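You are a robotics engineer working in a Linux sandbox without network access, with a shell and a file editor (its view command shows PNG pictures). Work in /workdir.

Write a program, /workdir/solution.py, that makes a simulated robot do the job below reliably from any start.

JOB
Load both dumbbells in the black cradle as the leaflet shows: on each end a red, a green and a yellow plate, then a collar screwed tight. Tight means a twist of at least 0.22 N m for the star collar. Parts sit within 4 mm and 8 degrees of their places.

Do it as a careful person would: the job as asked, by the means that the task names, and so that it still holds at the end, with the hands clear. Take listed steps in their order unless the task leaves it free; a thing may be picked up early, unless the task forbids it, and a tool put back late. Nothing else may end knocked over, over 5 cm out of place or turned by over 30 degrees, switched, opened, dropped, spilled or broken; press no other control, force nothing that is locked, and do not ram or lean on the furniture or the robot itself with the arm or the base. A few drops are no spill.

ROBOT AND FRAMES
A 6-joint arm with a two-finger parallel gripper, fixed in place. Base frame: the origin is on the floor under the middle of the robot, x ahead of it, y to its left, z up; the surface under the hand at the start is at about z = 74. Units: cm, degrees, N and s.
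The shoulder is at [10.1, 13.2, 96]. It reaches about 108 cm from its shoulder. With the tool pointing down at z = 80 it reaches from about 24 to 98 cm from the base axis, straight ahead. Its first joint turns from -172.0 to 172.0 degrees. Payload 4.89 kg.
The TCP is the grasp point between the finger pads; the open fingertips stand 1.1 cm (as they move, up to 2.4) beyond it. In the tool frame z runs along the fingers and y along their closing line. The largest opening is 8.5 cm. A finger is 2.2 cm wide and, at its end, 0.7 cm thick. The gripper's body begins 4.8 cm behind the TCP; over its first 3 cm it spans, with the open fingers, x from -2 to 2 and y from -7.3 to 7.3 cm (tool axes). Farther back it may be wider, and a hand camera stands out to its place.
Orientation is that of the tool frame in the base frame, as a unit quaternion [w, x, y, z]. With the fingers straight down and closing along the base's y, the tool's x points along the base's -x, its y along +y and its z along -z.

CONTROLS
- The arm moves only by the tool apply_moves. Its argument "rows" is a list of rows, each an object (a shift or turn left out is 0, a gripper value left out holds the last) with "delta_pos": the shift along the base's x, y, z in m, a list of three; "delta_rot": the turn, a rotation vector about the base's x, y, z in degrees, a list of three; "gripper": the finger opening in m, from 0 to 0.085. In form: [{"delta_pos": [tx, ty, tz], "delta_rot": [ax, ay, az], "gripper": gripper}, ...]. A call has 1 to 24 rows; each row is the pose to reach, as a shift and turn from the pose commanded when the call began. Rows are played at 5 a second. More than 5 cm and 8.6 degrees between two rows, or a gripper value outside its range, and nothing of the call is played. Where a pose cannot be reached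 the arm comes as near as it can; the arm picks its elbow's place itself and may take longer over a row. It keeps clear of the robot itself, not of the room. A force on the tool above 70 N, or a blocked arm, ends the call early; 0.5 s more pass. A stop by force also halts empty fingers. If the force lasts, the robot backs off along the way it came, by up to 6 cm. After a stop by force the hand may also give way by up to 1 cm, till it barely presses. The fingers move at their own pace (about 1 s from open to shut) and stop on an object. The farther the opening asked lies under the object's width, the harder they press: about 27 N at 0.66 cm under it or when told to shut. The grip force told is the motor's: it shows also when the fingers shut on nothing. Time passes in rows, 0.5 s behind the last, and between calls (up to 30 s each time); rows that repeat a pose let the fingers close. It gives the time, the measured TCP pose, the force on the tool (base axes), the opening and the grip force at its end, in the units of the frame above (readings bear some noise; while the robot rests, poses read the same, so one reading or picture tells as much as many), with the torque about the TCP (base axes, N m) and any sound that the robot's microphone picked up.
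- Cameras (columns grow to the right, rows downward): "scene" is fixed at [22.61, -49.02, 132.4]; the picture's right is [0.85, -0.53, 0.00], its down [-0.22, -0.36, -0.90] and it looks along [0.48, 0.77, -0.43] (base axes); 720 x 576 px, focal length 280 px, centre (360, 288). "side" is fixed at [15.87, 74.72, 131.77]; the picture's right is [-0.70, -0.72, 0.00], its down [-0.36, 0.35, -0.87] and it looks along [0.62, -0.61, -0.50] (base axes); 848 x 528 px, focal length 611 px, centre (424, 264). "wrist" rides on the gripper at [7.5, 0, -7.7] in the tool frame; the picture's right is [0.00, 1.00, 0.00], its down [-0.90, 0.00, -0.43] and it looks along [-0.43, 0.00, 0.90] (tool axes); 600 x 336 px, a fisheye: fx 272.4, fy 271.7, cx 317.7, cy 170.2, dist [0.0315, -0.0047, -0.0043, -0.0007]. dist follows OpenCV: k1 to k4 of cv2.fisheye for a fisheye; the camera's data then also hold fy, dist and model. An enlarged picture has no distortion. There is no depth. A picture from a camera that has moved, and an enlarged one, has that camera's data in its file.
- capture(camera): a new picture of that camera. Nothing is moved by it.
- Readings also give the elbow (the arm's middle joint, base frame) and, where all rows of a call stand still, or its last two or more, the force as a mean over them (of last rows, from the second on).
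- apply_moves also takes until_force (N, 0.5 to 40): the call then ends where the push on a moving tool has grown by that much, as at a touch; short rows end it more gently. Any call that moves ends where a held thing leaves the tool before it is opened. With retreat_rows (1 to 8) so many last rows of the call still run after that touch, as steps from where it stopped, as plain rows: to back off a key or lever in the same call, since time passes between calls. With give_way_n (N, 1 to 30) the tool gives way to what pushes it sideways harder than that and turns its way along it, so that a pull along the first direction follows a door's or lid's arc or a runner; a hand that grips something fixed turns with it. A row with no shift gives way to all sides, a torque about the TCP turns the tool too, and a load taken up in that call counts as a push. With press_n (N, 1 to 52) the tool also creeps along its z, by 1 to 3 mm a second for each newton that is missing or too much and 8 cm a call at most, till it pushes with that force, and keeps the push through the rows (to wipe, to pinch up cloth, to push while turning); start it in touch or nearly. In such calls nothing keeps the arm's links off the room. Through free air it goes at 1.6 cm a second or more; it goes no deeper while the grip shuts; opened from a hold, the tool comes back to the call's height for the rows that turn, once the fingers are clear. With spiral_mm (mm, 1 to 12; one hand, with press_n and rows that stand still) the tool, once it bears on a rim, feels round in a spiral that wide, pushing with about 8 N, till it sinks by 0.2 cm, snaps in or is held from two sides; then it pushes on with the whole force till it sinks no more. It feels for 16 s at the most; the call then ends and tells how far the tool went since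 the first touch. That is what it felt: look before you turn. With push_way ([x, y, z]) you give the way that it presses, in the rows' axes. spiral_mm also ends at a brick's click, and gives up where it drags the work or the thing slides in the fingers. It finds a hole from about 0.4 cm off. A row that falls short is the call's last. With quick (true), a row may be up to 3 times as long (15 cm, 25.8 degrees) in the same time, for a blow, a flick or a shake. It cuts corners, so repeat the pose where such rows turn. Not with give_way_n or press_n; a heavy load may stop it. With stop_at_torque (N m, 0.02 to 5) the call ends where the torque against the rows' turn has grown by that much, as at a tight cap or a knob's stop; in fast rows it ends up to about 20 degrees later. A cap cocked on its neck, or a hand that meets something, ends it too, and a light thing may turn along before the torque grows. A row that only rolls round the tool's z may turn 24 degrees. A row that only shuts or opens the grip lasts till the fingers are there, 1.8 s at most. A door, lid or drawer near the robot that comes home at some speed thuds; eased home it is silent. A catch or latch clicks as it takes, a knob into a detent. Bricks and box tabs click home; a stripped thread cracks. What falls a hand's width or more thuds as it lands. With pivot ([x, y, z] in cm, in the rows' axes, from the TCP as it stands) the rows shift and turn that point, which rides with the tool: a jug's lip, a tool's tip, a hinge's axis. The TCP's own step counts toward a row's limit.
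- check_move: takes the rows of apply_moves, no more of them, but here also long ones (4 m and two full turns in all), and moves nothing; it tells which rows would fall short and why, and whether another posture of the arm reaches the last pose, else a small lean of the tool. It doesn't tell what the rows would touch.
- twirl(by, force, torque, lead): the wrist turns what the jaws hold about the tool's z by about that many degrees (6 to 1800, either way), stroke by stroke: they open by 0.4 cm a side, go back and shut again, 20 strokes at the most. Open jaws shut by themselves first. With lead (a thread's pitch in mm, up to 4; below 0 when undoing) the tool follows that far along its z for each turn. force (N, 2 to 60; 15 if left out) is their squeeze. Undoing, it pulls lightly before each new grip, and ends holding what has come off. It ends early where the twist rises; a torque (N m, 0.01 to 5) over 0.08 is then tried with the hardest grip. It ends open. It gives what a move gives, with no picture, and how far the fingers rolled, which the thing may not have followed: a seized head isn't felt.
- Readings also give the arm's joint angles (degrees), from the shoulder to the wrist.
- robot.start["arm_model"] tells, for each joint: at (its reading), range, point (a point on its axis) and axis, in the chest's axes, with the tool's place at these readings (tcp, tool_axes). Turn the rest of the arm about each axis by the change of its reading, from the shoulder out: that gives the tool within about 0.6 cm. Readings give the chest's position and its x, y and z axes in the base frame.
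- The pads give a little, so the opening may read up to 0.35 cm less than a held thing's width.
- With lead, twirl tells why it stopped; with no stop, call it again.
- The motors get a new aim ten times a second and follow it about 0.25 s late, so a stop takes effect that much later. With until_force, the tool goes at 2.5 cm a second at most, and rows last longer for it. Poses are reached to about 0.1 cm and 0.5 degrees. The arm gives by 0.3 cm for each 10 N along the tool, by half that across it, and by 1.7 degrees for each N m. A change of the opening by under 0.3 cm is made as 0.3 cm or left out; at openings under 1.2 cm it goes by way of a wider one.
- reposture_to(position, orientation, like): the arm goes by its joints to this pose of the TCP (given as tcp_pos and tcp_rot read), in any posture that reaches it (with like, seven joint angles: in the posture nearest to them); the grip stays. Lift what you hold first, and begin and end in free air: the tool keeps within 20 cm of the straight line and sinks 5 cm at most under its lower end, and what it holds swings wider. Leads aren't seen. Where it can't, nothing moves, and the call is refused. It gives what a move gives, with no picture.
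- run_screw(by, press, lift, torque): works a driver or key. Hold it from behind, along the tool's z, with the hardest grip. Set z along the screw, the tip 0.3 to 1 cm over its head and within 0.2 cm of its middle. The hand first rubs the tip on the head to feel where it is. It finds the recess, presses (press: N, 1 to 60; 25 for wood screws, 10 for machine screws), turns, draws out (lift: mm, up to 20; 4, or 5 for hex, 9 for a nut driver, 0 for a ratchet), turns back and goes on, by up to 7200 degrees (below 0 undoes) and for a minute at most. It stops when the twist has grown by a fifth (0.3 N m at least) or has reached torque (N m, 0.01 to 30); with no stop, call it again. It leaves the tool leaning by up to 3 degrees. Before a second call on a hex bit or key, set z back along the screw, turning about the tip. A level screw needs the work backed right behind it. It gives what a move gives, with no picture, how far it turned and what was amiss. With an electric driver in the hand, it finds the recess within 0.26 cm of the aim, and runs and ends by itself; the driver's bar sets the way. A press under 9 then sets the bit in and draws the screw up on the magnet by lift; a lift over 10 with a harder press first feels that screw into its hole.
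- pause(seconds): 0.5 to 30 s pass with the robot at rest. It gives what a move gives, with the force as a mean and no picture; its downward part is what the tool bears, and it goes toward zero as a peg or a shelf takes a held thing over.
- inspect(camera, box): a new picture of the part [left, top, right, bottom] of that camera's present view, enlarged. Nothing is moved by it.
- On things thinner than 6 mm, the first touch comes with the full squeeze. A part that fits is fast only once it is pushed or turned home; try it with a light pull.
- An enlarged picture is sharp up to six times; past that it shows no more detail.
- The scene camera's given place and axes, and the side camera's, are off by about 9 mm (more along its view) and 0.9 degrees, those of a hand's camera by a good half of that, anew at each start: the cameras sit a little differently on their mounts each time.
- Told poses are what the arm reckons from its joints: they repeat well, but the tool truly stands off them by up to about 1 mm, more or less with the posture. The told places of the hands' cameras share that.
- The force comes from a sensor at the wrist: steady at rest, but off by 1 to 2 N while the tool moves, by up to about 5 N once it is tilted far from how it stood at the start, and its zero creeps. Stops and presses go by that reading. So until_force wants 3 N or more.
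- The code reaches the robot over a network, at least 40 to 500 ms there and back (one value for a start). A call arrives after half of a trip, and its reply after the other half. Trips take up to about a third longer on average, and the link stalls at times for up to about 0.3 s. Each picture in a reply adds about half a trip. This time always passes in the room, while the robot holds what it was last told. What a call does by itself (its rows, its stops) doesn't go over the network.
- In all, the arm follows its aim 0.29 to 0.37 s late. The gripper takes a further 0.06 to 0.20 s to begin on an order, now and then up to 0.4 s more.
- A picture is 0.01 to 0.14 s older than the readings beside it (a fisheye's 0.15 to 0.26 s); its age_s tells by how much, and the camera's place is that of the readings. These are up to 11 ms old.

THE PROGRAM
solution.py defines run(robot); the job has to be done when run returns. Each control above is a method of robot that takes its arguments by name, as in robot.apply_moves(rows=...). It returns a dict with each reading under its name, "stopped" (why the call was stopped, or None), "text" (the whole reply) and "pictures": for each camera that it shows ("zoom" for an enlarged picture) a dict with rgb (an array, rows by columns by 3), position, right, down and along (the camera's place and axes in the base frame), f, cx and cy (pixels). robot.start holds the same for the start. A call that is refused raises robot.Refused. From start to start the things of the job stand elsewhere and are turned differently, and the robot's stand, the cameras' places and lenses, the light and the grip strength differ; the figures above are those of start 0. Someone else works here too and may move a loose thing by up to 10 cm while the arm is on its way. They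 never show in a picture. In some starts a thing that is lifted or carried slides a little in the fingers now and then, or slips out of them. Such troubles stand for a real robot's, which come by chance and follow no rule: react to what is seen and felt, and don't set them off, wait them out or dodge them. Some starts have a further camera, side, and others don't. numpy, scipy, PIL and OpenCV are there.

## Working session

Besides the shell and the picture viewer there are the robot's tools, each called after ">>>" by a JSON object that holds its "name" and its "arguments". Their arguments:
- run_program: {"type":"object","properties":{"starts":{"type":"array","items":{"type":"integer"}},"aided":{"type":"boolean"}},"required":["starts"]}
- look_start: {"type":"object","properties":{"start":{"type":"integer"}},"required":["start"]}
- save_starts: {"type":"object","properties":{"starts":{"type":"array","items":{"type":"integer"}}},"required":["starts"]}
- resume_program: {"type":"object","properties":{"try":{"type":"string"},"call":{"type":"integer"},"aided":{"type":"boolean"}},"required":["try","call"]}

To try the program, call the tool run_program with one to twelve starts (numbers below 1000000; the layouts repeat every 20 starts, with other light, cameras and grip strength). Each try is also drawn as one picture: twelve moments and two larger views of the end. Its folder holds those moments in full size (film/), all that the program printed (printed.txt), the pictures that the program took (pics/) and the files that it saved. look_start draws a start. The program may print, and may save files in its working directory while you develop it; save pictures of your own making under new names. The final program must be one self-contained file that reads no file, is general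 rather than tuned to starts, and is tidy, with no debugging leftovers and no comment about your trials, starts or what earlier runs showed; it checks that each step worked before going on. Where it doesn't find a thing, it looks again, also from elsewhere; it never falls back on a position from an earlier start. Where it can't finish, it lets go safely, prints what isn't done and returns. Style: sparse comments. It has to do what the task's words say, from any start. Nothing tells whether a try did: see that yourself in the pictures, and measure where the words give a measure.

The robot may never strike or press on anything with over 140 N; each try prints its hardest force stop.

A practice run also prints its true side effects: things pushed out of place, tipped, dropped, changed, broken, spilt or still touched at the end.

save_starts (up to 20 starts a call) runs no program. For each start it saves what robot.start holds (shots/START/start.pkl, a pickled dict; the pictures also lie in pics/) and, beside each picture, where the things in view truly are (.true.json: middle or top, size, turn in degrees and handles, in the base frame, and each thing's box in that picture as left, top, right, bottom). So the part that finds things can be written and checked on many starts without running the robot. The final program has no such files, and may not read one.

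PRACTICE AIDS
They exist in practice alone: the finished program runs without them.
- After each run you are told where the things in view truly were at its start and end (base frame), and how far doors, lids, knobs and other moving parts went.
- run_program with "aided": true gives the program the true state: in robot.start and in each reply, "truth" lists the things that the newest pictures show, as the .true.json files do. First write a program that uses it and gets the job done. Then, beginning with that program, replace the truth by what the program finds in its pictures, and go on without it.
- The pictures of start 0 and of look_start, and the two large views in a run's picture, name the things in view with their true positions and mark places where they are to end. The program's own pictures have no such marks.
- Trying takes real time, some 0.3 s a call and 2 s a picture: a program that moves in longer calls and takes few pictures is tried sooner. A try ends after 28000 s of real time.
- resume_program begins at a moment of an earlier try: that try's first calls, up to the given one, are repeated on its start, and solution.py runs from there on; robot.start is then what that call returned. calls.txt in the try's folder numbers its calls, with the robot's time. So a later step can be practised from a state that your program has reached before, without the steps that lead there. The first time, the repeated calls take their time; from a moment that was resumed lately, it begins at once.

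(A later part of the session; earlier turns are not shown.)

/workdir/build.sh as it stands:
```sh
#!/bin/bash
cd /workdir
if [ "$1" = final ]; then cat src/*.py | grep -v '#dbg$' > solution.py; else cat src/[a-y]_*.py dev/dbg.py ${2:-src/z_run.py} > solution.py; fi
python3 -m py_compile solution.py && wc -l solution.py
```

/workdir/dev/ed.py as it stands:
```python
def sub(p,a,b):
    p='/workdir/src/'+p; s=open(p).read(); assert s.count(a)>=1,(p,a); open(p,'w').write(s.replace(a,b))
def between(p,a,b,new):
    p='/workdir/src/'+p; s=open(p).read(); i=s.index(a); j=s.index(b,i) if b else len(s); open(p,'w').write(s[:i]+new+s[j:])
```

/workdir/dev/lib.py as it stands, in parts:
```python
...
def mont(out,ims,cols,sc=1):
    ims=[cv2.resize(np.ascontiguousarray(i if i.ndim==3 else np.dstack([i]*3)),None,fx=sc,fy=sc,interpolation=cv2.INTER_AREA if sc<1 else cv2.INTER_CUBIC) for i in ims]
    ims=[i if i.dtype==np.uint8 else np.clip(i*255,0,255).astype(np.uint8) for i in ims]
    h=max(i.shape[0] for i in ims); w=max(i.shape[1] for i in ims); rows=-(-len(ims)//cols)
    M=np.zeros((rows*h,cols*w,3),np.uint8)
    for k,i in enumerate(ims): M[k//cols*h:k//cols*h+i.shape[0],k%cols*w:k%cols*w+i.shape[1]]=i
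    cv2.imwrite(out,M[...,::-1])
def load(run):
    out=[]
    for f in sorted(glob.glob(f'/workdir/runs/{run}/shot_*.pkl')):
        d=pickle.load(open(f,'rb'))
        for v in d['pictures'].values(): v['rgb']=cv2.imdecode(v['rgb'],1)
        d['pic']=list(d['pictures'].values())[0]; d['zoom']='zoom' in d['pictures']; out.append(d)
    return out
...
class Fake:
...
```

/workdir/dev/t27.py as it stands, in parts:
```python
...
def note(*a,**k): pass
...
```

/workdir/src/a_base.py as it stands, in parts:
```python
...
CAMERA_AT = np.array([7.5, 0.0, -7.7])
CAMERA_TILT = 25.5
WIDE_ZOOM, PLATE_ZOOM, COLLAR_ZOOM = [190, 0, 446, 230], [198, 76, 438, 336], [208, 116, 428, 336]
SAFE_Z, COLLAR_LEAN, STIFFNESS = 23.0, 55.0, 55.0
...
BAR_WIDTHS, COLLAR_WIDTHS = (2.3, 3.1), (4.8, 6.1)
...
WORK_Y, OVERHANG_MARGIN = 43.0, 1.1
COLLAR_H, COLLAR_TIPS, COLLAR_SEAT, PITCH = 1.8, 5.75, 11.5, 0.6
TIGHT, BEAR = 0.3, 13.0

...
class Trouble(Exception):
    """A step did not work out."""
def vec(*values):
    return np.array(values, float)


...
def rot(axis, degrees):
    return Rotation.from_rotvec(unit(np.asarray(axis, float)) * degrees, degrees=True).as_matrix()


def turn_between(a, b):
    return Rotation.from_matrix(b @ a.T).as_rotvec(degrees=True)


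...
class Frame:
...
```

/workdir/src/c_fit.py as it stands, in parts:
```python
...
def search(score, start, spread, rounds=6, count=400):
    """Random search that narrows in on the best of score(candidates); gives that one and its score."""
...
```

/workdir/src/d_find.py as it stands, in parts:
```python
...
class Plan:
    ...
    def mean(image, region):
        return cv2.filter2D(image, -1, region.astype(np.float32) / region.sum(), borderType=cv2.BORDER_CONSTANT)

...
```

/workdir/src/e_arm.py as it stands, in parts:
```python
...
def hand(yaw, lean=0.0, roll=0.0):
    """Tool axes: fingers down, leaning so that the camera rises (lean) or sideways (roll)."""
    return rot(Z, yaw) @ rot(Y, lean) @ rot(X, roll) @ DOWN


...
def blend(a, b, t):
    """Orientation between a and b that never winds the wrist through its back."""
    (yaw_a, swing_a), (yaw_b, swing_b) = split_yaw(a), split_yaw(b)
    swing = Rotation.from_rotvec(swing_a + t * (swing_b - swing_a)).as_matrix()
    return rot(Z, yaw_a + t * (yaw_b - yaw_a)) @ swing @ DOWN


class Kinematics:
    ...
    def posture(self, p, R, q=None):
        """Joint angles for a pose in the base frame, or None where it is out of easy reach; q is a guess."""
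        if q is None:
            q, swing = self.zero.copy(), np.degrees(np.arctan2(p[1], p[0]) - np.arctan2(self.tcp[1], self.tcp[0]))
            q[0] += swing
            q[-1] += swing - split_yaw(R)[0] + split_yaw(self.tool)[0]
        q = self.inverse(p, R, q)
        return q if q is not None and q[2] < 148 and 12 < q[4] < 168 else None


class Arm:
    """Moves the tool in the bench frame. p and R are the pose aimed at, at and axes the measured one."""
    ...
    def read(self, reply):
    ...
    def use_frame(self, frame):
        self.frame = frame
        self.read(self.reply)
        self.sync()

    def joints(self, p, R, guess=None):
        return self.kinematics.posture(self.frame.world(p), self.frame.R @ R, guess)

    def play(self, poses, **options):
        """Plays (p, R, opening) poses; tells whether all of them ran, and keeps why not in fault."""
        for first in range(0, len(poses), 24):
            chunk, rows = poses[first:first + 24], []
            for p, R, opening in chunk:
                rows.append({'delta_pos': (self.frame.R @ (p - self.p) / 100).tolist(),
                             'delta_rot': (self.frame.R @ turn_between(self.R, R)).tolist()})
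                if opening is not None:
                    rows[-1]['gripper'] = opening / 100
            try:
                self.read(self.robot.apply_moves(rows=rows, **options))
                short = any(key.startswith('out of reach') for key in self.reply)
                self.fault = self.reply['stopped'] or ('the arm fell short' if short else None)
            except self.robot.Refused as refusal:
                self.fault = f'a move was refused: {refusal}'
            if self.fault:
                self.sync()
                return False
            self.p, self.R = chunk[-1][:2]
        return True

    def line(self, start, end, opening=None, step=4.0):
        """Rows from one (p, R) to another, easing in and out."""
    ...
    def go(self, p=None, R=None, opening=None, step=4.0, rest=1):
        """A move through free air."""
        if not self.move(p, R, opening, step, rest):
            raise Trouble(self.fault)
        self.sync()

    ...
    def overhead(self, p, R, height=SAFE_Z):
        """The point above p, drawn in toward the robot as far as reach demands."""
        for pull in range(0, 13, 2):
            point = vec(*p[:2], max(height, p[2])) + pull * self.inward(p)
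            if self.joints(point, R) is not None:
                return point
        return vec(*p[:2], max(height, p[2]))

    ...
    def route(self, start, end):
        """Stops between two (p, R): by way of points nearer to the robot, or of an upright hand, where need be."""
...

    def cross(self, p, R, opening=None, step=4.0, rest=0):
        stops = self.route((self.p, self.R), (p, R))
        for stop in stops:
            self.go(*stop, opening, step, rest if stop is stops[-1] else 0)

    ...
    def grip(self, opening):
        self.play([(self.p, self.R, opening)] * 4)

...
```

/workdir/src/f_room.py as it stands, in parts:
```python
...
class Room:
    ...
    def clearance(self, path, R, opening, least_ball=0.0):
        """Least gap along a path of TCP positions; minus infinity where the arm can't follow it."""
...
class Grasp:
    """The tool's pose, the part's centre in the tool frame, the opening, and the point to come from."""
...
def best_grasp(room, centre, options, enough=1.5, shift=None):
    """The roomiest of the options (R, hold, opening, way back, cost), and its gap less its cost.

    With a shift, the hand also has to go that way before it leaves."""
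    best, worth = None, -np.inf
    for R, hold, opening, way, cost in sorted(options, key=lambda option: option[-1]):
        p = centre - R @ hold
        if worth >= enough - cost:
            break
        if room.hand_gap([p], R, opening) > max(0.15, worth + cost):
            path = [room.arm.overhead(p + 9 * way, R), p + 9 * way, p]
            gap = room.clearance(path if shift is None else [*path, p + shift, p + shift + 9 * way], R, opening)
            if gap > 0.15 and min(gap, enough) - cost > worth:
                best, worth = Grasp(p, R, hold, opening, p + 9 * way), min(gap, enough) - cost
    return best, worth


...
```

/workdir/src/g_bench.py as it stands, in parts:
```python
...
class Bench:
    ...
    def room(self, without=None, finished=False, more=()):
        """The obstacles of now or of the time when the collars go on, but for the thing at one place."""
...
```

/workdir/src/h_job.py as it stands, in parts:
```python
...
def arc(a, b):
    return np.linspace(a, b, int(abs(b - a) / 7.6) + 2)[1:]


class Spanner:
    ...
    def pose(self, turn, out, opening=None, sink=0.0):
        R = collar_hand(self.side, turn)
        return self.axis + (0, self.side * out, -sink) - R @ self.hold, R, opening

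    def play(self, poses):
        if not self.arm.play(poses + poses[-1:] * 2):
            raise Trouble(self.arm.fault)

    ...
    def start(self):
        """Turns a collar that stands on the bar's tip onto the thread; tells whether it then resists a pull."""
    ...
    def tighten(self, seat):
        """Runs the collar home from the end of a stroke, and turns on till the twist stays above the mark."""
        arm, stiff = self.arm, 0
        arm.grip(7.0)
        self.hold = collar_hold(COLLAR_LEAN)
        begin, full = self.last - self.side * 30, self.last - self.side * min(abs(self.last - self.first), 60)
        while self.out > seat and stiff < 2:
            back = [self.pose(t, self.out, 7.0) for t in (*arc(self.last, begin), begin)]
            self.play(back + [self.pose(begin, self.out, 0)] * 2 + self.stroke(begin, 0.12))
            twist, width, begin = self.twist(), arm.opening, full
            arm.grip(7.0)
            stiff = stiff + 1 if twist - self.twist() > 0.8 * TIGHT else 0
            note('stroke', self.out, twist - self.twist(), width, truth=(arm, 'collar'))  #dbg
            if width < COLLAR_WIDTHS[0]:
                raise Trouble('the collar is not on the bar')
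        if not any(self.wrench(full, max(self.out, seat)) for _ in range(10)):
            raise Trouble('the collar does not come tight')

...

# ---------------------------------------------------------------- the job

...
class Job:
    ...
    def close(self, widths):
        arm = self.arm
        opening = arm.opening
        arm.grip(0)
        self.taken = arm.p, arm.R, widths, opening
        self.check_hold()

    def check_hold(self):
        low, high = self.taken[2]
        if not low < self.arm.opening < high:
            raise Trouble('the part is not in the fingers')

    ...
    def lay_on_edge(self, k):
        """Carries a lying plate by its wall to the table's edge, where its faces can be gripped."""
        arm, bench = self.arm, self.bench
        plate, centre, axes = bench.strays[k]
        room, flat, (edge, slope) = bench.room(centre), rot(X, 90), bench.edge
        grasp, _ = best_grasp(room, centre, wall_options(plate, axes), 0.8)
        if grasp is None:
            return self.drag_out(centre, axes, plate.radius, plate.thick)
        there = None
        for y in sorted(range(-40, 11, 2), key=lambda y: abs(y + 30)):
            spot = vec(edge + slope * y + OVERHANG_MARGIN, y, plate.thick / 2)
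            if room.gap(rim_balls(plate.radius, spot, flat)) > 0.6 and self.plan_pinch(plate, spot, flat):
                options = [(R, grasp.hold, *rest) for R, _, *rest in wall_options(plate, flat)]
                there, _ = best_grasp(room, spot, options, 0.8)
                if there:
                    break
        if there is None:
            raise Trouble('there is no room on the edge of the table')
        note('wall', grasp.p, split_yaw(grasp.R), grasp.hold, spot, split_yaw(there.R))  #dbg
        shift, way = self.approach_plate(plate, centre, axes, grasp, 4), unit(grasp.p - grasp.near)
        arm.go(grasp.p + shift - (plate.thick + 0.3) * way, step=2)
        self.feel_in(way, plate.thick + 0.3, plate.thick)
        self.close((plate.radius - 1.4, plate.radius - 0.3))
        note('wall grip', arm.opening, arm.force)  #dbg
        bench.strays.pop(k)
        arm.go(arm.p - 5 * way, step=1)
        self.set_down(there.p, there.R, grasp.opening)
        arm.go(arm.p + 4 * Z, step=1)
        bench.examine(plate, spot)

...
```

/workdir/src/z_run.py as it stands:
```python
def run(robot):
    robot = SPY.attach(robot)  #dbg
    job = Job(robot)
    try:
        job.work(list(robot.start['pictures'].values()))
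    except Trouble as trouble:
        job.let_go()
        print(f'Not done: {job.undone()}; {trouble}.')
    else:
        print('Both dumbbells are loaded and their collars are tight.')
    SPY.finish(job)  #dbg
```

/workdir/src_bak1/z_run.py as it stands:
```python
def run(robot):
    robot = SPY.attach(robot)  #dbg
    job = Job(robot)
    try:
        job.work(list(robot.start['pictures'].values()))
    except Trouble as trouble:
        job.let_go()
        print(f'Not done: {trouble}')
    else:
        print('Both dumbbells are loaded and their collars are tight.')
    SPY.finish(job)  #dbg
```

>>> {"name": "resume_program", "arguments": {"try": "019_start10", "call": 435}}

```text
start 10: the program ran to its end; ended at 950 s after 3 calls; force stops 0; side effects: none; picture: runs/020_start10/film.png
truly, at the start (base frame, cm): dumbbell bar middle [63.7, -29.7, 76.1], turned 131.0 degrees; large red plate middle [81.8, -33.5, 80.3], turned 0.0 degrees; medium green plate middle [84.9, -30.4, 79.6], turned 0.0 degrees; small yellow plate middle [78.6, -36.6, 78.6], turned 0.0 degrees; large red plate middle [69.3, -45.9, 80.3], turned 0.0 degrees; medium green plate middle [75.5, -39.7, 79.6], turned 0.0 degrees; small yellow plate middle [72.4, -42.8, 78.6], turned 0.0 degrees; dumbbell bar middle [24.4, -69.7, 76.1], turned 65.0 degrees; large red plate middle [35.5, -79.7, 80.3], turned 0.0 degrees; medium green plate middle [38.6, -76.6, 79.6], turned 0.0 degrees; small yellow plate middle [41.7, -73.5, 78.6], turned 0.0 degrees; large red plate middle [32.4, -82.9, 80.3], turned 0.0 degrees; medium green plate middle [29.3, -86.0, 79.6], turned 0.0 degrees; small yellow plate middle [26.2, -89.1, 78.6], turned 0.0 degrees; star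 collar middle [34.5, -52.9, 74.9], turned -91.0 degrees; star collar middle [69.7, -58.4, 74.9], turned -107.0 degrees
truly, at the end (base frame, cm): dumbbell bar middle [45.1, -49.7, 84.5], turned -45.0 degrees; large red plate middle [50.4, -44.3, 84.4], turned 135.0 degrees; medium green plate middle [51.3, -43.4, 84.4], turned 135.0 degrees; small yellow plate middle [78.6, -36.6, 78.6], turned 0.0 degrees; large red plate middle [60.3, -54.3, 84.4], turned 135.0 degrees; medium green plate middle [61.2, -53.3, 84.4], turned 135.0 degrees; small yellow plate middle [14.2, -58.1, 74.5], turned 178.0 degrees; dumbbell bar middle [55.0, -59.6, 84.5], turned -45.0 degrees; large red plate middle [49.7, -64.9, 84.4], turned -45.0 degrees; medium green plate middle [48.7, -65.8, 84.4], turned 135.0 degrees; small yellow plate middle [41.7, -73.5, 78.6], turned 0.0 degrees; large red plate middle [39.8, -54.9, 84.4], turned 135.0 degrees; medium green plate middle [38.8, -55.9, 84.4], turned 135.0 degrees; small yellow plate middle [26.2, -89.1, 78.6], turned 0.0 degrees; star collar middle [47.2, -34.8, 74.9], turned -136.0 degrees; star collar middle [65.7, -16.4, 74.9], turned -105.0 degrees
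{'stopped': None, 'text': "would fall short: row 5, 6, 7, 8, 9, 10, 11, 12, 13, 14, 15 (row 5: the arm would meet the robot's body; short by 0.7 cm and 3.0 degrees; another posture of the arm reaches the last pose)", 'would fall short': "row 5, 6, 7, 8, 9, 10, 11, 12, 13, 14, 15 (row 5: the arm would meet the robot's body; short by 0.7 cm and 3.0 degrees; another posture of the arm reaches the last pose)"}
{'stopped': None, 'text': "clock: 950.4\ntcp_pos: [15.95, -48.99, 99.9]\ntcp_rot: [0.27, 0.81, 0.52, -0.001]\nwrist_force: [1.3, -0.8, 1.2]\nft_torque: [0.19, 0.25, -0.08]\ngripper_width: 8.53\ngrip_force: 0.0\njoint angles: [-105.6, -8.2, 0.0, 131.1, 145.0, 67.2, 13.5]\nelbow: [8.29, 5.72, 138.12]\nout of reach, approached as far as the arm can: row 5 (row 5: the arm would meet the robot's body; short by 0.7 cm and 3.0 degrees)\njoints allow a turn about the tool's z of: [160.0, -180.0]\nchest position: [-0.0, -0.01, 96.0]\nchest axes: [[1.0, -0.0001, 0.0], [0.0001, 1.0, 0.0], [0.0, 0.0, 1.0]]", 'clock': 950.4, 'tcp_pos': [15.95, -48.99, 99.9], 'tcp_rot': [0.27, 0.81, 0.52, -0.001], 'wrist_force': [1.3, -0.8, 1.2], 'ft_torque': [0.19, 0.25, -0.08], 'gripper_width': 8.53, 'grip_force': 0.0, 'joint angles': [-105.6, -8.2, 0.0, 131.1, 145.0, 67.2, 13.5], 'elbow': [8.29, 5.72, 138.12], 'out of reach, approached as far as the arm can': "row 5 (row 5: the arm would meet the robot's body; short by 0.7 cm and 3.0 degrees)", "joints allow a turn about the tool's z of": [160.0, -180.0], 'chest position': [-0.0, -0.01, 96.0], 'chest axes': [[1.0, -0.0001, 0.0], [0.0001, 1.0, 0.0], [0.0, 0.0, 1.0]]}
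```

View /workdir/runs/020_start10/film.png

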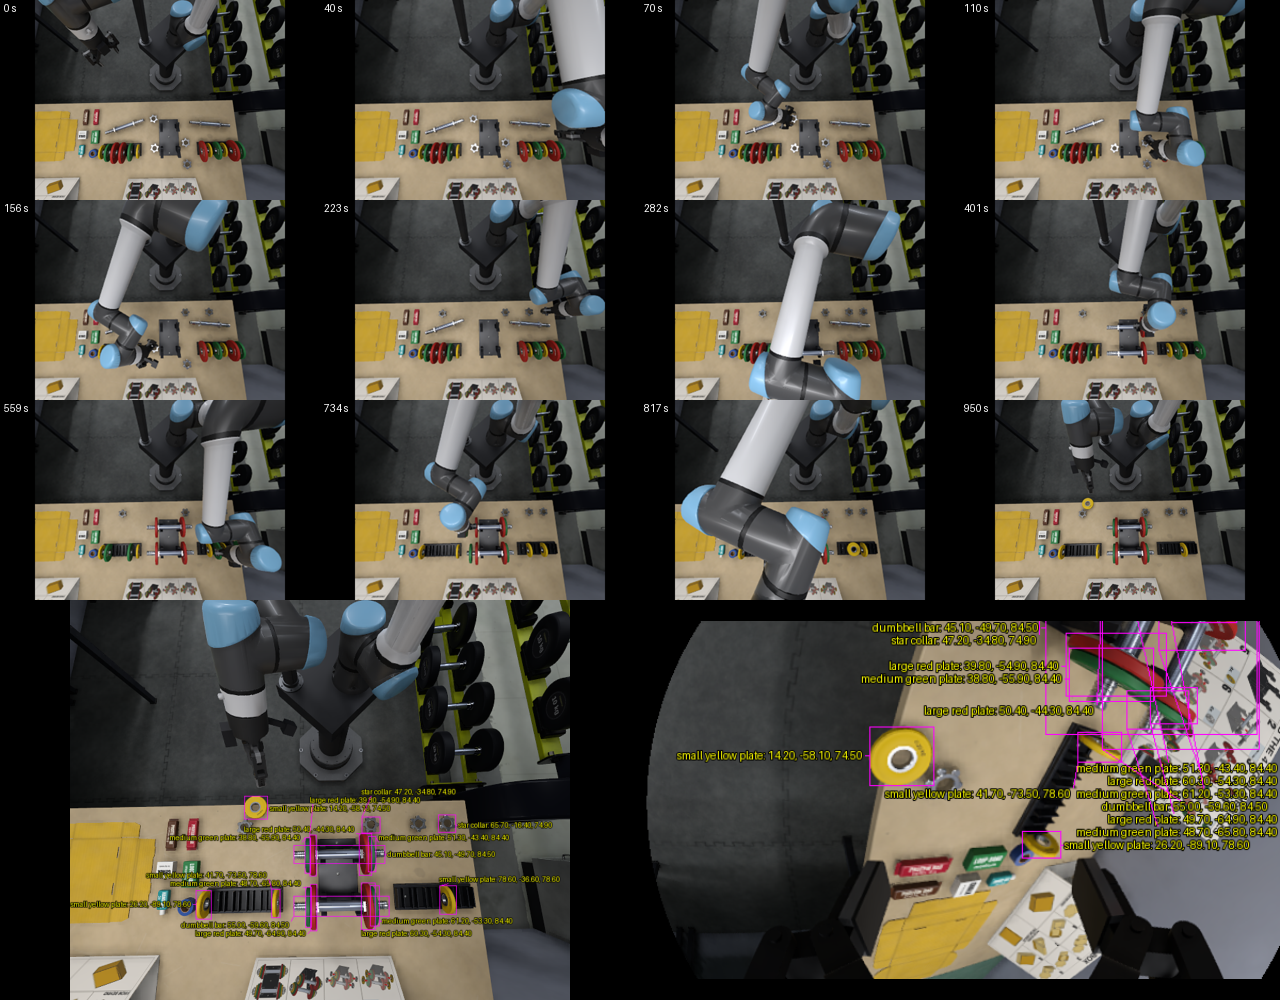

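```bash
cd /workdir && python3 - <<'EOF'
import pickle,numpy as np
for i in range(20):
    s=pickle.load(open(f'/workdir/shots/{i}/start.pkl','rb'))
    print(i,s['tcp_pos'],s['chest position'],{k:np.round(v['position']).tolist() for k,v in s['pictures'].items() if k!='wrist'},s['arm_model']['point'][0])
print([k for k in s])
EOF
```

```text
0 [60.72, -2.84, 110.13] [0.0, -0.01, 96.01] {'scene': [23.0, -49.0, 132.0], 'side': [16.0, 75.0, 132.0]} [6.0, 0.0, 0.0]
1 [32.24, -33.83, 107.85] [-0.0, -0.0, 95.99] {'scene': [40.0, -49.0, 148.0], 'side': [21.0, -87.0, 119.0]} [6.0, 0.0, 0.0]
2 [42.97, -28.38, 104.28] [0.01, -0.0, 95.99] {'scene': [23.0, 49.0, 148.0], 'side': [3.0, -79.0, 125.0]} [6.0, 0.0, 0.0]
3 [55.84, 4.16, 109.84] [0.0, 0.01, 96.0] {'scene': [6.0, -50.0, 132.0], 'side': [-5.0, 94.0, 143.0]} [6.0, 0.0, 0.0]
4 [49.97, 9.84, 108.46] [0.01, 0.01, 96.0] {'scene': [22.0, -49.0, 148.0], 'side': [5.0, -50.0, 127.0]} [6.0, 0.0, 0.0]
5 [47.5, -25.38, 102.68] [-0.0, 0.01, 96.01] {'scene': [23.0, 49.0, 148.0], 'side': [11.0, -71.0, 110.0]} [6.0, 0.0, 0.0]
6 [53.54, 30.61, 107.98] [0.0, -0.01, 96.0] {'scene': [5.0, 49.0, 148.0], 'side': [17.0, 68.0, 122.0]} [6.0, 0.0, 0.0]
7 [56.39, -0.11, 107.14] [0.0, 0.0, 96.0] {'scene': [41.0, -50.0, 148.0], 'side': [43.0, -93.0, 115.0]} [6.0, 0.0, 0.0]
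8 [52.2, 20.46, 108.34] [-0.01, 0.0, 96.01] {'scene': [41.0, -49.0, 148.0], 'side': [15.0, 54.0, 122.0]} [6.0, 0.0, 0.0]
9 [37.26, 35.02, 106.97] [0.01, -0.01, 95.99] {'scene': [23.0, -64.0, 148.0], 'side': [7.0, 111.0, 130.0]} [6.0, 0.0, 0.0]
10 [1.85, -46.35, 104.23] [-0.0, -0.01, 96.0] {'scene': [40.0, -50.0, 148.0], 'side': [49.0, 36.0, 128.0]} [6.0, 0.0, 0.0]
11 [43.27, -23.91, 104.29] [0.02, 0.01, 96.01] {'scene': [41.0, 49.0, 148.0], 'side': [17.0, 68.0, 120.0]} [6.0, 0.0, 0.0]
12 [41.43, 21.92, 112.3] [0.0, 0.0, 96.0] {'scene': [41.0, 49.0, 132.0], 'side': [24.0, -68.0, 115.0]} [6.0, 0.0, 0.0]
13 [55.38, 8.71, 105.53] [-0.0, -0.0, 96.02] {'scene': [6.0, -49.0, 132.0], 'side': [19.0, -84.0, 119.0]} [6.0, 0.0, 0.0]
14 [56.09, -24.79, 110.38] [-0.01, 0.0, 96.0] {'scene': [6.0, -50.0, 148.0], 'side': [6.0, -73.0, 118.0]} [6.0, 0.0, 0.0]
15 [54.85, 19.79, 111.31] [0.01, 0.0, 95.99] {'scene': [6.0, 49.0, 148.0], 'side': [9.0, -60.0, 127.0]} [6.0, 0.0, 0.0]
16 [46.07, -28.48, 109.18] [-0.0, 0.01, 96.0] {'scene': [6.0, 50.0, 133.0], 'side': [-11.0, -114.0, 113.0]} [6.0, 0.0, 0.0]
17 [46.22, 25.9, 109.42] [-0.0, 0.0, 96.0] {'scene': [6.0, 49.0, 132.0], 'side': [9.0, -67.0, 122.0]} [6.0, 0.0, 0.0]
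18 [50.46, -24.75, 104.34] [-0.01, 0.01, 96.01] {'scene': [6.0, 49.0, 148.0], 'side': [17.0, 70.0, 129.0]} [6.0, 0.0, 0.0]
19 [51.5, -37.13, 106.07] [0.0, -0.01, 96.02] {'scene': [23.0, 49.0, 132.0], 'side': [31.0, 85.0, 120.0]} [6.0, 0.0, 0.0]
['stopped', 'text', 'clock', 'tcp_pos', 'tcp_rot', 'wrist_force', 'ft_torque', 'gripper_width', 'grip_force', 'joint angles', 'elbow', 'chest position', 'chest axes', 'pictures', 'arm_model']
```

```bash
cd /workdir && ls runs/020_start10/film | head -20; python3 - <<'EOF'
exec(open('/workdir/dev/lib.py').read())
ims=[]
for r in ('019_start10','019_start7','019_start9','019_start18','018_start13','018_start4'):
    f=sorted(glob.glob(f'runs/{r}/film/*'))[0]; im=cv2.imread(f)[...,::-1]; print(f,im.shape); ims.append(im)
mont('pics/m.png',ims,3,0.9)
EOF
```

```text
00_0s.png
01_40s.png
02_70s.png
03_110s.png
04_156s.png
05_223s.png
06_282s.png
07_401s.png
08_559s.png
09_734s.png
10_817s.png
11_950s.png
runs/019_start10/film/00_0s.png (400, 640, 3)
runs/019_start7/film/00_0s.png (400, 640, 3)
runs/019_start9/film/00_0s.png (400, 640, 3)
runs/019_start18/film/00_0s.png (400, 640, 3)
runs/018_start13/film/00_0s.png (400, 640, 3)
runs/018_start4/film/00_0s.png (400, 640, 3)
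```

View /workdir/pics/m.png

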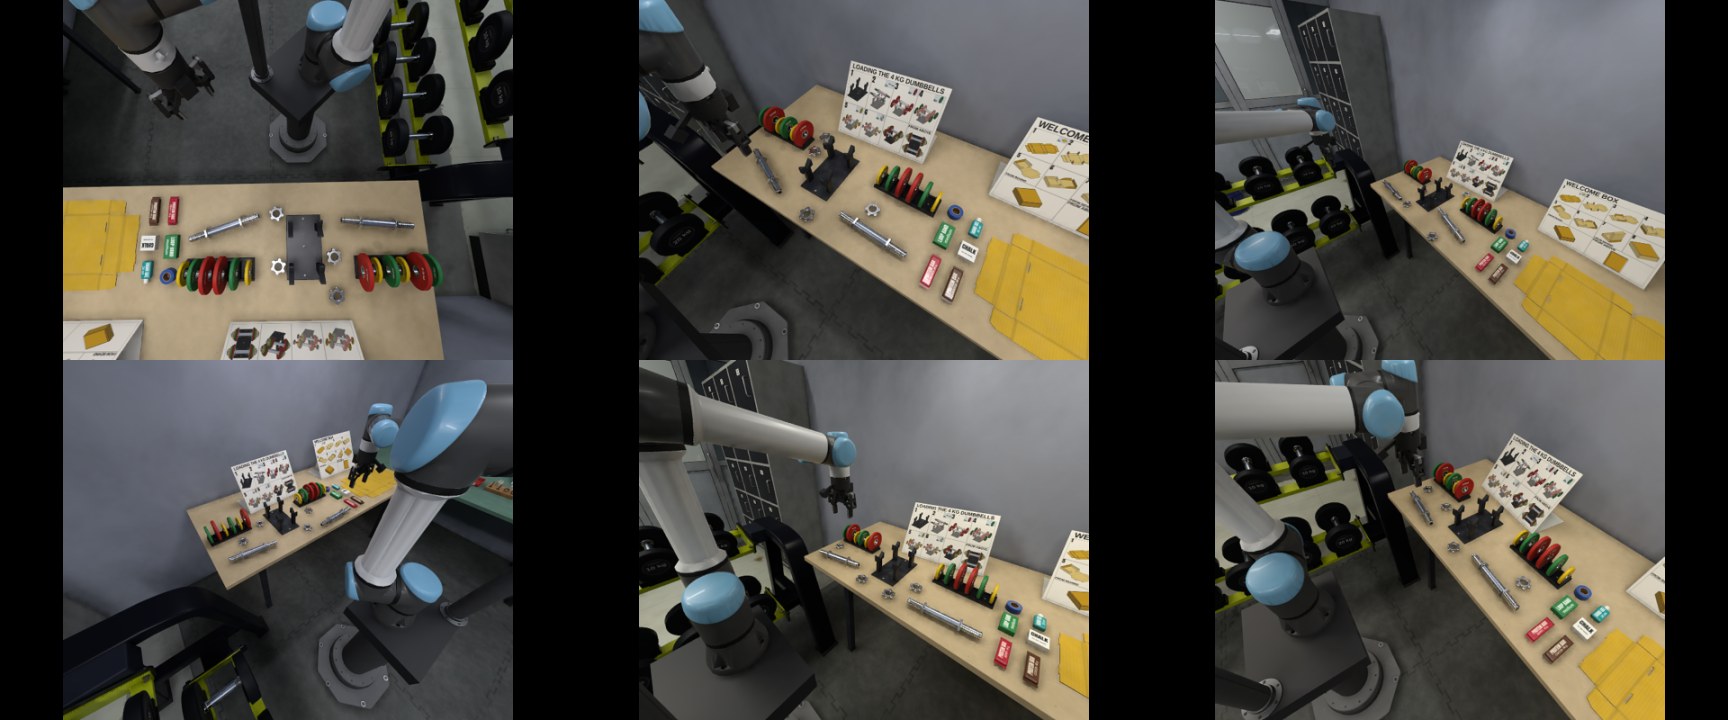

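```bash
cd /workdir && cat > dev/ex14.py <<'EOF'
def run(robot):
    import re,pickle
    arm=Arm(robot); arm.use_frame(Frame((0,0,0),0)); out=[]
    c=vec(6,0,0)
    arm.go(c+rot(Z,-40)@vec(55,0,105),hand(-40))
    for r,z,(yaw,lean,roll) in product((42,52,62,75),(78,90,104),((0,0,0),(0,-50,0),(0,50,0),(90,50,0),(-90,50,0),(-90,0,88),(60,-25,0))):
        R0=hand(yaw,lean,roll); angs=np.arange(-45,-131,-5.0)
        poses=[(c+rot(Z,-40)@vec((55+r)/2,0,105),blend(hand(-40),rot(Z,-40)@R0,0.5))]+[(c+rot(Z,a)@vec(r,0,z),rot(Z,a)@R0) for a in angs]
        q0=arm.joints(*poses[1])
        if q0 is None: continue
        rows=[{'delta_pos':((p-arm.p)/100).tolist(),'delta_rot':turn_between(arm.R,R).tolist()} for p,R in poses]
        try: t=robot.check_move(rows=rows)
        except robot.Refused as e: print(e); continue
        m=re.search(r'\(row (\d+): ([^;]*);',t['text'])
        if not m: print(r,z,yaw,lean,roll,t); continue
        k=int(m.group(1))-2; q=q0.copy(); q[0]+=angs[max(k,0)]-angs[0]
        out.append((q,k,m.group(2))); print(r,z,yaw,lean,roll,k,q.round(),m.group(2)[-22:],file=open('probe.txt','a'))
    pickle.dump(out,open('probe.pkl','wb'))
EOF
./build.sh dbg dev/ex14.py
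```

```text
1905 solution.py
```

>>> {"name": "run_program", "arguments": {"starts": [10], "aided": true}}

```text
start 10: the program ran to its end; ended at 20 s after 73 calls; force stops 0; side effects: none; picture: runs/021_start10/film.png
truly, at the start (base frame, cm): dumbbell bar middle [63.7, -29.7, 76.1], turned 131.0 degrees; large red plate middle [81.8, -33.5, 80.3], turned 0.0 degrees; medium green plate middle [84.9, -30.4, 79.6], turned 0.0 degrees; small yellow plate middle [78.6, -36.6, 78.6], turned 0.0 degrees; large red plate middle [69.3, -45.9, 80.3], turned 0.0 degrees; medium green plate middle [75.5, -39.7, 79.6], turned 0.0 degrees; small yellow plate middle [72.4, -42.8, 78.6], turned 0.0 degrees; dumbbell bar middle [24.4, -69.7, 76.1], turned 65.0 degrees; large red plate middle [35.5, -79.7, 80.3], turned 0.0 degrees; medium green plate middle [38.6, -76.6, 79.6], turned 0.0 degrees; small yellow plate middle [41.7, -73.5, 78.6], turned 0.0 degrees; large red plate middle [32.4, -82.9, 80.3], turned 0.0 degrees; medium green plate middle [29.3, -86.0, 79.6], turned 0.0 degrees; small yellow plate middle [26.2, -89.1, 78.6], turned 0.0 degrees; star collar middle [34.5, -52.9, 74.9], turned -91.0 degrees; star collar middle [69.7, -58.4, 74.9], turned -107.0 degrees
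truly, at the end (base frame, cm): dumbbell bar middle [63.7, -29.7, 76.1], turned 131.0 degrees; large red plate middle [81.8, -33.5, 80.3], turned 0.0 degrees; medium green plate middle [84.9, -30.4, 79.6], turned 0.0 degrees; small yellow plate middle [78.6, -36.6, 78.6], turned 0.0 degrees; large red plate middle [69.3, -45.9, 80.3], turned 0.0 degrees; medium green plate middle [75.5, -39.7, 79.6], turned 0.0 degrees; small yellow plate middle [72.4, -42.8, 78.6], turned 0.0 degrees; dumbbell bar middle [24.4, -69.7, 76.1], turned 65.0 degrees; large red plate middle [35.5, -79.7, 80.3], turned 0.0 degrees; medium green plate middle [38.6, -76.6, 79.6], turned 0.0 degrees; small yellow plate middle [41.7, -73.5, 78.6], turned 0.0 degrees; large red plate middle [32.4, -82.9, 80.3], turned 0.0 degrees; medium green plate middle [29.3, -86.0, 79.6], turned 0.0 degrees; small yellow plate middle [26.2, -89.1, 78.6], turned 0.0 degrees; star collar middle [34.5, -52.9, 74.9], turned -91.0 degrees; star collar middle [69.7, -58.4, 74.9], turned -107.0 degrees
75.8]}, {'name': 'star collar', 'centre': [69.7, -58.4, 74.9], 'size': [5.8, 5.1, 1.8], 'yaw': -107.0, 'tilt': 0, 'foot_top_z': [74.0, 75.8]}], 'pictures': {}}
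75 78 -90 50 0 {'stopped': None, 'text': 'every row is in reach', 'every row is in reach': '', 'truth': [{'name': 'dumbbell bar', 'centre': [63.7, -29.7, 76.1], 'size': [4.2, 4.8, 26.2], 'yaw': 131.0, 'tilt': 90, 'foot_top_z': [74.0, 78.2]}, {'name': 'large red plate', 'centre': [81.8, -33.5, 80.3], 'size': [11.5, 11.5, 1.4], 'yaw': 0.0, 'tilt': 90, 'foot_top_z': [74.6, 86.1]}, {'name': 'medium green plate', 'centre': [84.9, -30.4, 79.6], 'size': [9.9, 9.9, 1.3], 'yaw': 0.0, 'tilt': 90, 'foot_top_z': [74.6, 84.5]}, {'name': 'small yellow plate', 'centre': [78.6, -36.6, 78.6], 'size': [7.9, 7.9, 1.1], 'yaw': 0.0, 'tilt': 90, 'foot_top_z': [74.6, 82.5]}, {'name': 'large red plate', 'centre': [69.3, -45.9, 80.3], 'size': [11.5, 11.5, 1.4], 'yaw': 0.0, 'tilt': 90, 'foot_top_z': [74.6, 86.1]}, {'name': 'medium green plate', 'centre': [75.5, -39.7, 79.6], 'size': [9.9, 9.9, 1.3], 'yaw': 0.0, 'tilt': 90, 'foot_top_z': [74.6, 84.5]}, {'name': 'small yellow plate', 'centre': [72.4, -42.8, 78.6], 'size': [7.9, 7.9, 1.1], 'yaw': 0.0, 'tilt': 90, 'foot_top_z': [74.6, 82.5]}, {'name': 'dumbbell bar', 'centre': [24.4, -69.7, 76.1], 'size': [4.2, 4.8, 26.2], 'yaw': 65.0, 'tilt': 90, 'foot_top_z': [74.0, 78.2]}, {'name': 'large red plate', 'centre': [35.5, -79.7, 80.3], 'size': [11.5, 11.5, 1.4], 'yaw': 0.0, 'tilt': 90, 'foot_top_z': [74.6, 86.1]}, {'name': 'medium green plate', 'centre': [38.6, -76.6, 79.6], 'size': [9.9, 9.9, 1.3], 'yaw': 0.0, 'tilt': 90, 'foot_top_z': [74.6, 84.5]}, {'name': 'small yellow plate', 'centre': [41.7, -73.5, 78.6], 'size': [7.9, 7.9, 1.1], 'yaw': 0.0, 'tilt': 90, 'foot_top_z': [74.6, 82.5]}, {'name': 'large red plate', 'centre': [32.4, -82.9, 80.3], 'size': [11.5, 11.5, 1.4], 'yaw': 0.0, 'tilt': 90, 'foot_top_z': [74.6, 86.1]}, {'name': 'medium green plate',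 'centre': [29.3, -86.0, 79.6], 'size': [9.9, 9.9, 1.3], 'yaw': 0.0, 'tilt': 90, 'foot_top_z': [74.6, 84.5]}, {'name': 'small yellow plate', 'centre': [26.2, -89.1, 78.6], 'size': [7.9, 7.9, 1.1], 'yaw': 0.0, 'tilt': 90, 'foot_top_z': [74.6, 82.5]}, {'name': 'star collar', 'centre': [34.5, -52.9, 74.9], 'size': [5.8, 5.1, 1.8], 'yaw': -91.0, 'tilt': 0, 'foot_top_z': [74.0, 75.8]}, {'name': 'star collar', 'centre': [69.7, -58.4, 74.9], 'size': [5.8, 5.1, 1.8], 'yaw': -107.0, 'tilt': 0, 'foot_top_z': [74.0, 75.8]}], 'pictures': {}}
```

```bash
cd /workdir && cat runs/021_start10/probe.txt | cut -c1-110 | head -60; cut -c1-22 runs/021_start10/printed.txt | tr '\n' ';' | head -c 1500
```

```text
42 78 0 0 0 10 [-114.   16.  136.  152.   90.  -19.]  meet the robot's body
42 78 0 50 0 12 [-118.   37.  100.   88.  100.   -8.]  meet the robot's body
42 78 90 50 0 15 [-113.   31.  131.  154.  140.  -79.]  meet the robot's body
42 78 -90 50 0 5 [-111.   25.  128.  115.   55.   37.]  meet the robot's body
42 78 60 -25 0 6 [-109.   16.  143.  157.   65.  -95.]  meet the robot's body
42 90 0 0 0 10 [-114.   -1.  130.  128.   90.  -19.]  meet the robot's body
42 90 0 50 0 11 [-113.   27.   95.   73.  100.   -8.]  meet the robot's body
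42 90 90 50 0 16 [-118.   13.  128.  133.  140.  -79.]  meet the robot's body
42 90 -90 50 0 6 [-116.    9.  123.   94.   55.   37.]  meet the robot's body
42 90 60 -25 0 6 [-109.   -5.  137.  130.   65.  -95.]  meet the robot's body
42 104 0 0 0 9 [-109.  -11.  115.  104.   90.  -19.]  meet the robot's body
42 104 0 50 0 11 [-113.   20.   83.   54.  100.   -8.]  meet the robot's body
42 104 90 50 0 16 [-118.   -1.  118.  108.  140.  -79.]  meet the robot's body
42 104 -90 50 0 6 [-116.   -1.  110.   71.   55.   37.]  meet the robot's body
42 104 60 -25 0 6 [-109.  -17.  122.  103.   65.  -95.]  meet the robot's body
52 78 0 0 0 10 [-110.   25.  120.  145.   90.  -15.]  meet the robot's body
52 78 0 -50 0 0 [-69.  48. 143. 238.  72. -16.]  meet the robot's body
52 78 0 50 0 14 [-126.   48.   79.   77.   98.   -7.]  meet the robot's body
52 78 90 50 0 16 [-119.   38.  116.  147.  140.  -81.]  meet the robot's body
52 78 -90 50 0 7 [-114.   33.  113.  113.   50.   44.]  meet the robot's body
52 78 60 -25 0 8 [-112.   25.  128.  154.   65.  -87.]  meet the robot's body
52 90 0 0 0 11 [-115.   12.  115.  127.   90.  -15.]  meet the robot's body
52 90 0 -50 0 8 [-109.   19.  146.  213.   72.  -16.]  meet the robot's body
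52 90 0 50 0 12 [-116.   39.   75.   64.   98.   -7.]  meet the robot's body
52 90 90 50 0 14 [-109.   23.  113.  130.  140.  -81.]  meet the robot's body
52 90 -90 50 0 7 [-114.   20.  109.   96.   50.   44.]  meet the robot's body
52 90 60 -25 0 9 [-117.    9.  123.  133.   65.  -87.]  meet the robot's body
52 104 0 0 0 11 [-115.    3.  102.  105.   90.  -15.]  meet the robot's body
52 104 0 -50 0 8 [-109.   -7.  139.  179.   72.  -16.]  meet the robot's body
52 104 0 50 0 12 [-116.   34.   62.   46.   98.   -7.]  meet the robot's body
52 104 90 50 0 16 [-119.   11.  104.  109.  140.  -81.]  meet the robot's body
52 104 -90 50 0 8 [-119.   11.   98.   75.   50.   44.]  meet the robot's body
52 104 -90 0 88 7 [-109.   27.  146.  261.   61.   89.]  meet the robot's body
52 104 60 -25 0 9 [-117.   -2.  111.  110.   65.  -87.]  meet the robot's body
62 78 0 0 0 12 [-117.   34.  103.  137.   90.  -12.]  meet the robot's body
62 78 0 -50 0 14 [-133.   47.  128.  223.   76.  -12.]  meet the robot's body
62 78 90 50 0 17 [-125.   45.   99.  138.  140.  -83.]  meet the robot's body
62 78 -90 50 0 9 [-119.   42.   96.  108.   48.   50.]  meet the robot's body
62 78 60 -25 0 10 [-117.   34.  111.  149.   65.  -82.]  meet the robot's body
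62 90 0 0 0 11 [-112.   24.   98.  122.   90.  -12.]  meet the robot's body
62 90 0 -50 0 10 [-113.   27.  130.  205.   76.  -12.]  meet the robot's body
62 90 90 50 0 15 [-115.   33.   97.  124.  140.  -83.]  meet the robot's body
62 90 -90 50 0 8 [-114.   31.   93.   94.   48.   50.]  meet the robot's body
62 90 -90 0 88 17 [-151.   56.  125.  268.   69.   89.]  meet the robot's body
62 90 60 -25 0 9 [-112.   21.  107.  132.   65.  -82.]  meet the robot's body
62 104 0 0 0 11 [-112.   17.   86.  102.   90.  -12.]  meet the robot's body
62 104 0 -50 0 11 [-118.    7.  124.  180.   76.  -12.]  meet the robot's body
62 104 90 50 0 14 [-110.   23.   88.  106.  140.  -83.]  meet the robot's body
62 104 -90 50 0 8 [-114.   23.   82.   76.   48.   50.]  meet the robot's body
62 104 -90 0 88 10 [-116.   32.  129.  249.   69.   89.]  meet the robot's body
62 104 60 -25 0 10 [-117.   12.   96.  112.   65.  -82.]  meet the robot's body
75 78 0 0 0 15 [-130.   48.   77.  125.   90.  -10.]  meet the robot's body
75 78 -90 0 88 17 [-145.   75.   94.  257.   75.   89.]  meet the robot's body
75 78 60 -25 0 12 [-123.   46.   87.  138.   66.  -77.]  meet the robot's body
75 90 0 0 0 13 [-120.   40.   71.  111.   90.  -10.]  meet the robot's body
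75 90 0 -50 0 12 [-119.   37.  108.  194.   80.   -9.]  meet the robot's body
75 90 90 50 0 17 [-126.   48.   70.  113.  140.  -84.]  meet the robot's body
75 90 -90 50 0 11 [-124.   47.   66.   87.   46.   55.]  meet the robot's body
75 90 -90 0 88 17 [-145.   59.  103.  250.   75.   89.]  meet the robot's body
75 90 60 -25 0 11 [-118.   36.   83.  125.   66.  -77.]  meet the robot's body
62 78 0 50 0 {'stopped;62 90 0 50 0 {'stopped;62 104 0 50 0 {'stoppe;75 78 0 -50 0 {'stoppe;75 78 90 50 0 {'stoppe;75 78 -90 50 0 {'stopp;
```

```bash
cd /workdir && python3 - <<'EOF'
exec(open('/workdir/dev/ed.py').read())
sub('e_arm.py',"        return q if q is not None and q[2] < 148 and 12 < q[4] < 168 else None","        return q if q is not None and q[0] > MAST_HEADING and q[2] < 148 and 15 < q[4] < 165 else None")
sub('a_base.py',"CAMERA_TILT = 25.5\n","CAMERA_TILT, MAST_HEADING = 25.5, -103.0\n")
between('e_arm.py','    def play(self, poses','            try:\n                self.read(self.robot.apply','''    def row(self, p, R, opening=None):
        row = {'delta_pos': (self.frame.R @ (p - self.p) / 100).tolist(),
               'delta_rot': (self.frame.R @ turn_between(self.R, R)).tolist()}
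        return row if opening is None else {**row, 'gripper': opening / 100}

    def play(self, poses, **options):
        """Plays (p, R, opening) poses; tells whether all of them ran, and keeps why not in fault."""
        for first in range(0, len(poses), 24):
            chunk = poses[first:first + 24]
''')
sub('e_arm.py','self.read(self.robot.apply_moves(rows=rows, **options))','self.read(self.robot.apply_moves(rows=[self.row(*pose) for pose in chunk], **options))')
sub('e_arm.py','    def cross(self','''    def can_go(self, path, R):
        """Whether the robot's own check passes the way from here to a point overhead, and on along a path."""
        stops = [(self.overhead(self.p, self.R), self.R)]
        stops += self.route(stops[0], (path[0], R))
        poses = [pose for a, b in zip(stops, stops[1:]) for pose in self.line(a, b)]
        poses = poses[::len(poses) // 18 + 1] + [(p, R) for p in path]
        return 'would fall short' not in self.robot.check_move(rows=[self.row(*pose) for pose in poses])

    def cross(self''')
between('f_room.py',"            path = [room.arm.overhead(p + 9","    return best, worth","""            near = p + 9 * way
            path = [room.arm.overhead(near, R), near, p] + ([] if shift is None else [p + shift, near + shift])
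            gap = room.clearance(path, R, opening)
            if gap > 0.15 and min(gap, enough) - cost > worth and room.arm.can_go(path, R):
                best, worth = Grasp(p, R, hold, opening, near), min(gap, enough) - cost
""")
sub('h_job.py',"for y in sorted(range(-40, 11, 2), key=lambda y: abs(y + 30)):","for y in sorted(range(-40, 41, 2), key=lambda y: abs(y + 30)):")
between('h_job.py','        if not any(self.wrench(','# ---------------------------------------------------------------- the job','''        twists = []
        for _ in range(10):
            twists += self.wrench(full, max(self.out, seat))
            if np.mean(twists[-4:]) > 1.4 * TIGHT or len(twists) > 15 and np.mean(twists[-16:]) > 1.1 * TIGHT:
                return
        raise Trouble('the collar does not come tight')

    def wrench(self, begin, out):
        """One slow stroke that bears down a little; gives its twists, less what the open hand reads there."""
        turns, idle, twists = arc(begin, self.last), [], []
        for turn in turns[::-1]:
            self.play([self.pose(turn, out, 7.0)])
            idle.insert(0, self.twist())
        self.play([self.pose(begin, out, 7.0)] * 2 + [self.pose(begin, out, 0)])
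        for turn, zero in zip(turns, idle):
            self.play([self.pose(turn, out - 0.1, 0, 0.35)])
            twists.append(self.twist() - zero)
        note('wrench', out, np.array(twists), self.arm.opening, truth=(self.arm, 'collar'))  #dbg
        self.check_hold()
        self.arm.grip(7.0)
        return twists

    def check_hold(self):
        if self.arm.opening < COLLAR_WIDTHS[0]:
            raise Trouble('the collar is not on the bar')


''')
between('h_job.py',"            twist, width, begin = self.twist()","        twists = []\n","""            self.check_hold()
            twist, begin = self.twist(), full
            arm.grip(7.0)
            stiff = stiff + 1 if twist - self.twist() > TIGHT else 0
            note('stroke', self.out, twist - self.twist(), truth=(arm, 'collar'))  #dbg
""")
sub('a_base.py','COLLAR_H, COLLAR_TIPS, COLLAR_SEAT, PITCH = 1.8, 5.75, 11.5, 0.6\nTIGHT, BEAR = 0.3, 13.0','COLLAR_H, COLLAR_TIPS, COLLAR_SEAT, PITCH, TIGHT = 1.8, 5.75, 11.5, 0.6, 0.22')
EOF
cat >> dev/lib.py <<'EOF'
Fake.check_move=lambda s,rows: {}
EOF
sed -i 's/^for i in range(20):/for i in (10,2,9,16):/' dev/t27.py; python3 dev/t27.py
```

```text
10 [ 50. -54.] -45 [75, 75, 75, 75] 
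   R 32:y30/s-30/1.0/11 40:y30/s-30/0.0/11 
   Y 40:y30/s-30/1.0/11 74s
2 [69. -8.] 0 [75, 75, 75, 75] 
   R -40:y-60/s0/0.0/11 -32:y-60/s0/0.0/11 -24:y-60/s0/0.0/11 -16:y-60/s0/0.0/11 -8:y-60/s0/0.0/11 0:y-50/s0/0.5/11 8:y-50/s0/0.5/11 16:y-30/s-30/0.0/11 24:y-30/s-30/0.0/11 32:y30/s-30/0.0/11 40:y30/s-30/0.0/11 
   Y -40:y-70/s0/0.5/11 -32:y-70/s0/0.5/11 -24:y-70/s0/0.5/11 -16:y-60/s0/1.0/11 -8:y-60/s0/1.0/11 0:y-50/s-30/0.5/11 8:y-50/s-30/0.5/11 16:y-40/s-30/0.5/11 24:y-30/s-30/1.0/11 32:y30/s-30/1.0/11 40:y40/s-30/0.5/11 38s
9 [84.  7.] 0 [35, 75, 75, 75] 
   R -40:y-50/s0/0.5/11 -32:y-50/s0/0.5/11 -24:y-30/s-30/0.0/11 -16:y-30/s-30/0.0/11 -8:y-30/s-30/0.0/11 16:y-119/s40/0.0/11 24:y-109/s25/0.0/11 32:y90/s25/0.0/11 40:y90/s25/0.0/11 
   Y -40:y-50/s-30/0.5/11 -32:y-50/s-30/0.5/11 -24:y-40/s-30/0.5/11 -16:y-40/s-30/0.5/11 -8:y-30/s-30/1.0/11 16:y-119/s25/0.5/11 24:y-109/s25/0.5/11 32:y90/s25/0.5/11 40:y90/s25/0.5/11 34s
16 [ 74. -13.] 0 [75, 75, 75, 75] 
   R -40:y-60/s0/0.0/11 -32:y-60/s0/0.0/11 -24:y-60/s0/0.0/11 -16:y-60/s0/0.0/11 -8:y-60/s0/0.0/11 0:y-60/s0/0.0/11 8:y-50/s0/0.5/11 16:y-50/s0/0.5/11 24:y-30/s-30/0.0/11 40:y30/s-30/0.0/11 
   Y -40:y-70/s0/0.5/11 -32:y-70/s0/0.5/11 -24:y-60/s0/1.0/11 -16:y-60/s0/1.0/11 -8:y-60/s0/1.0/11 0:y-60/s0/1.0/11 8:y-50/s-30/0.5/11 16:y-40/s-30/0.5/11 24:y-30/s-30/1.0/11 40:y30/s-30/1.0/11 36s
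```

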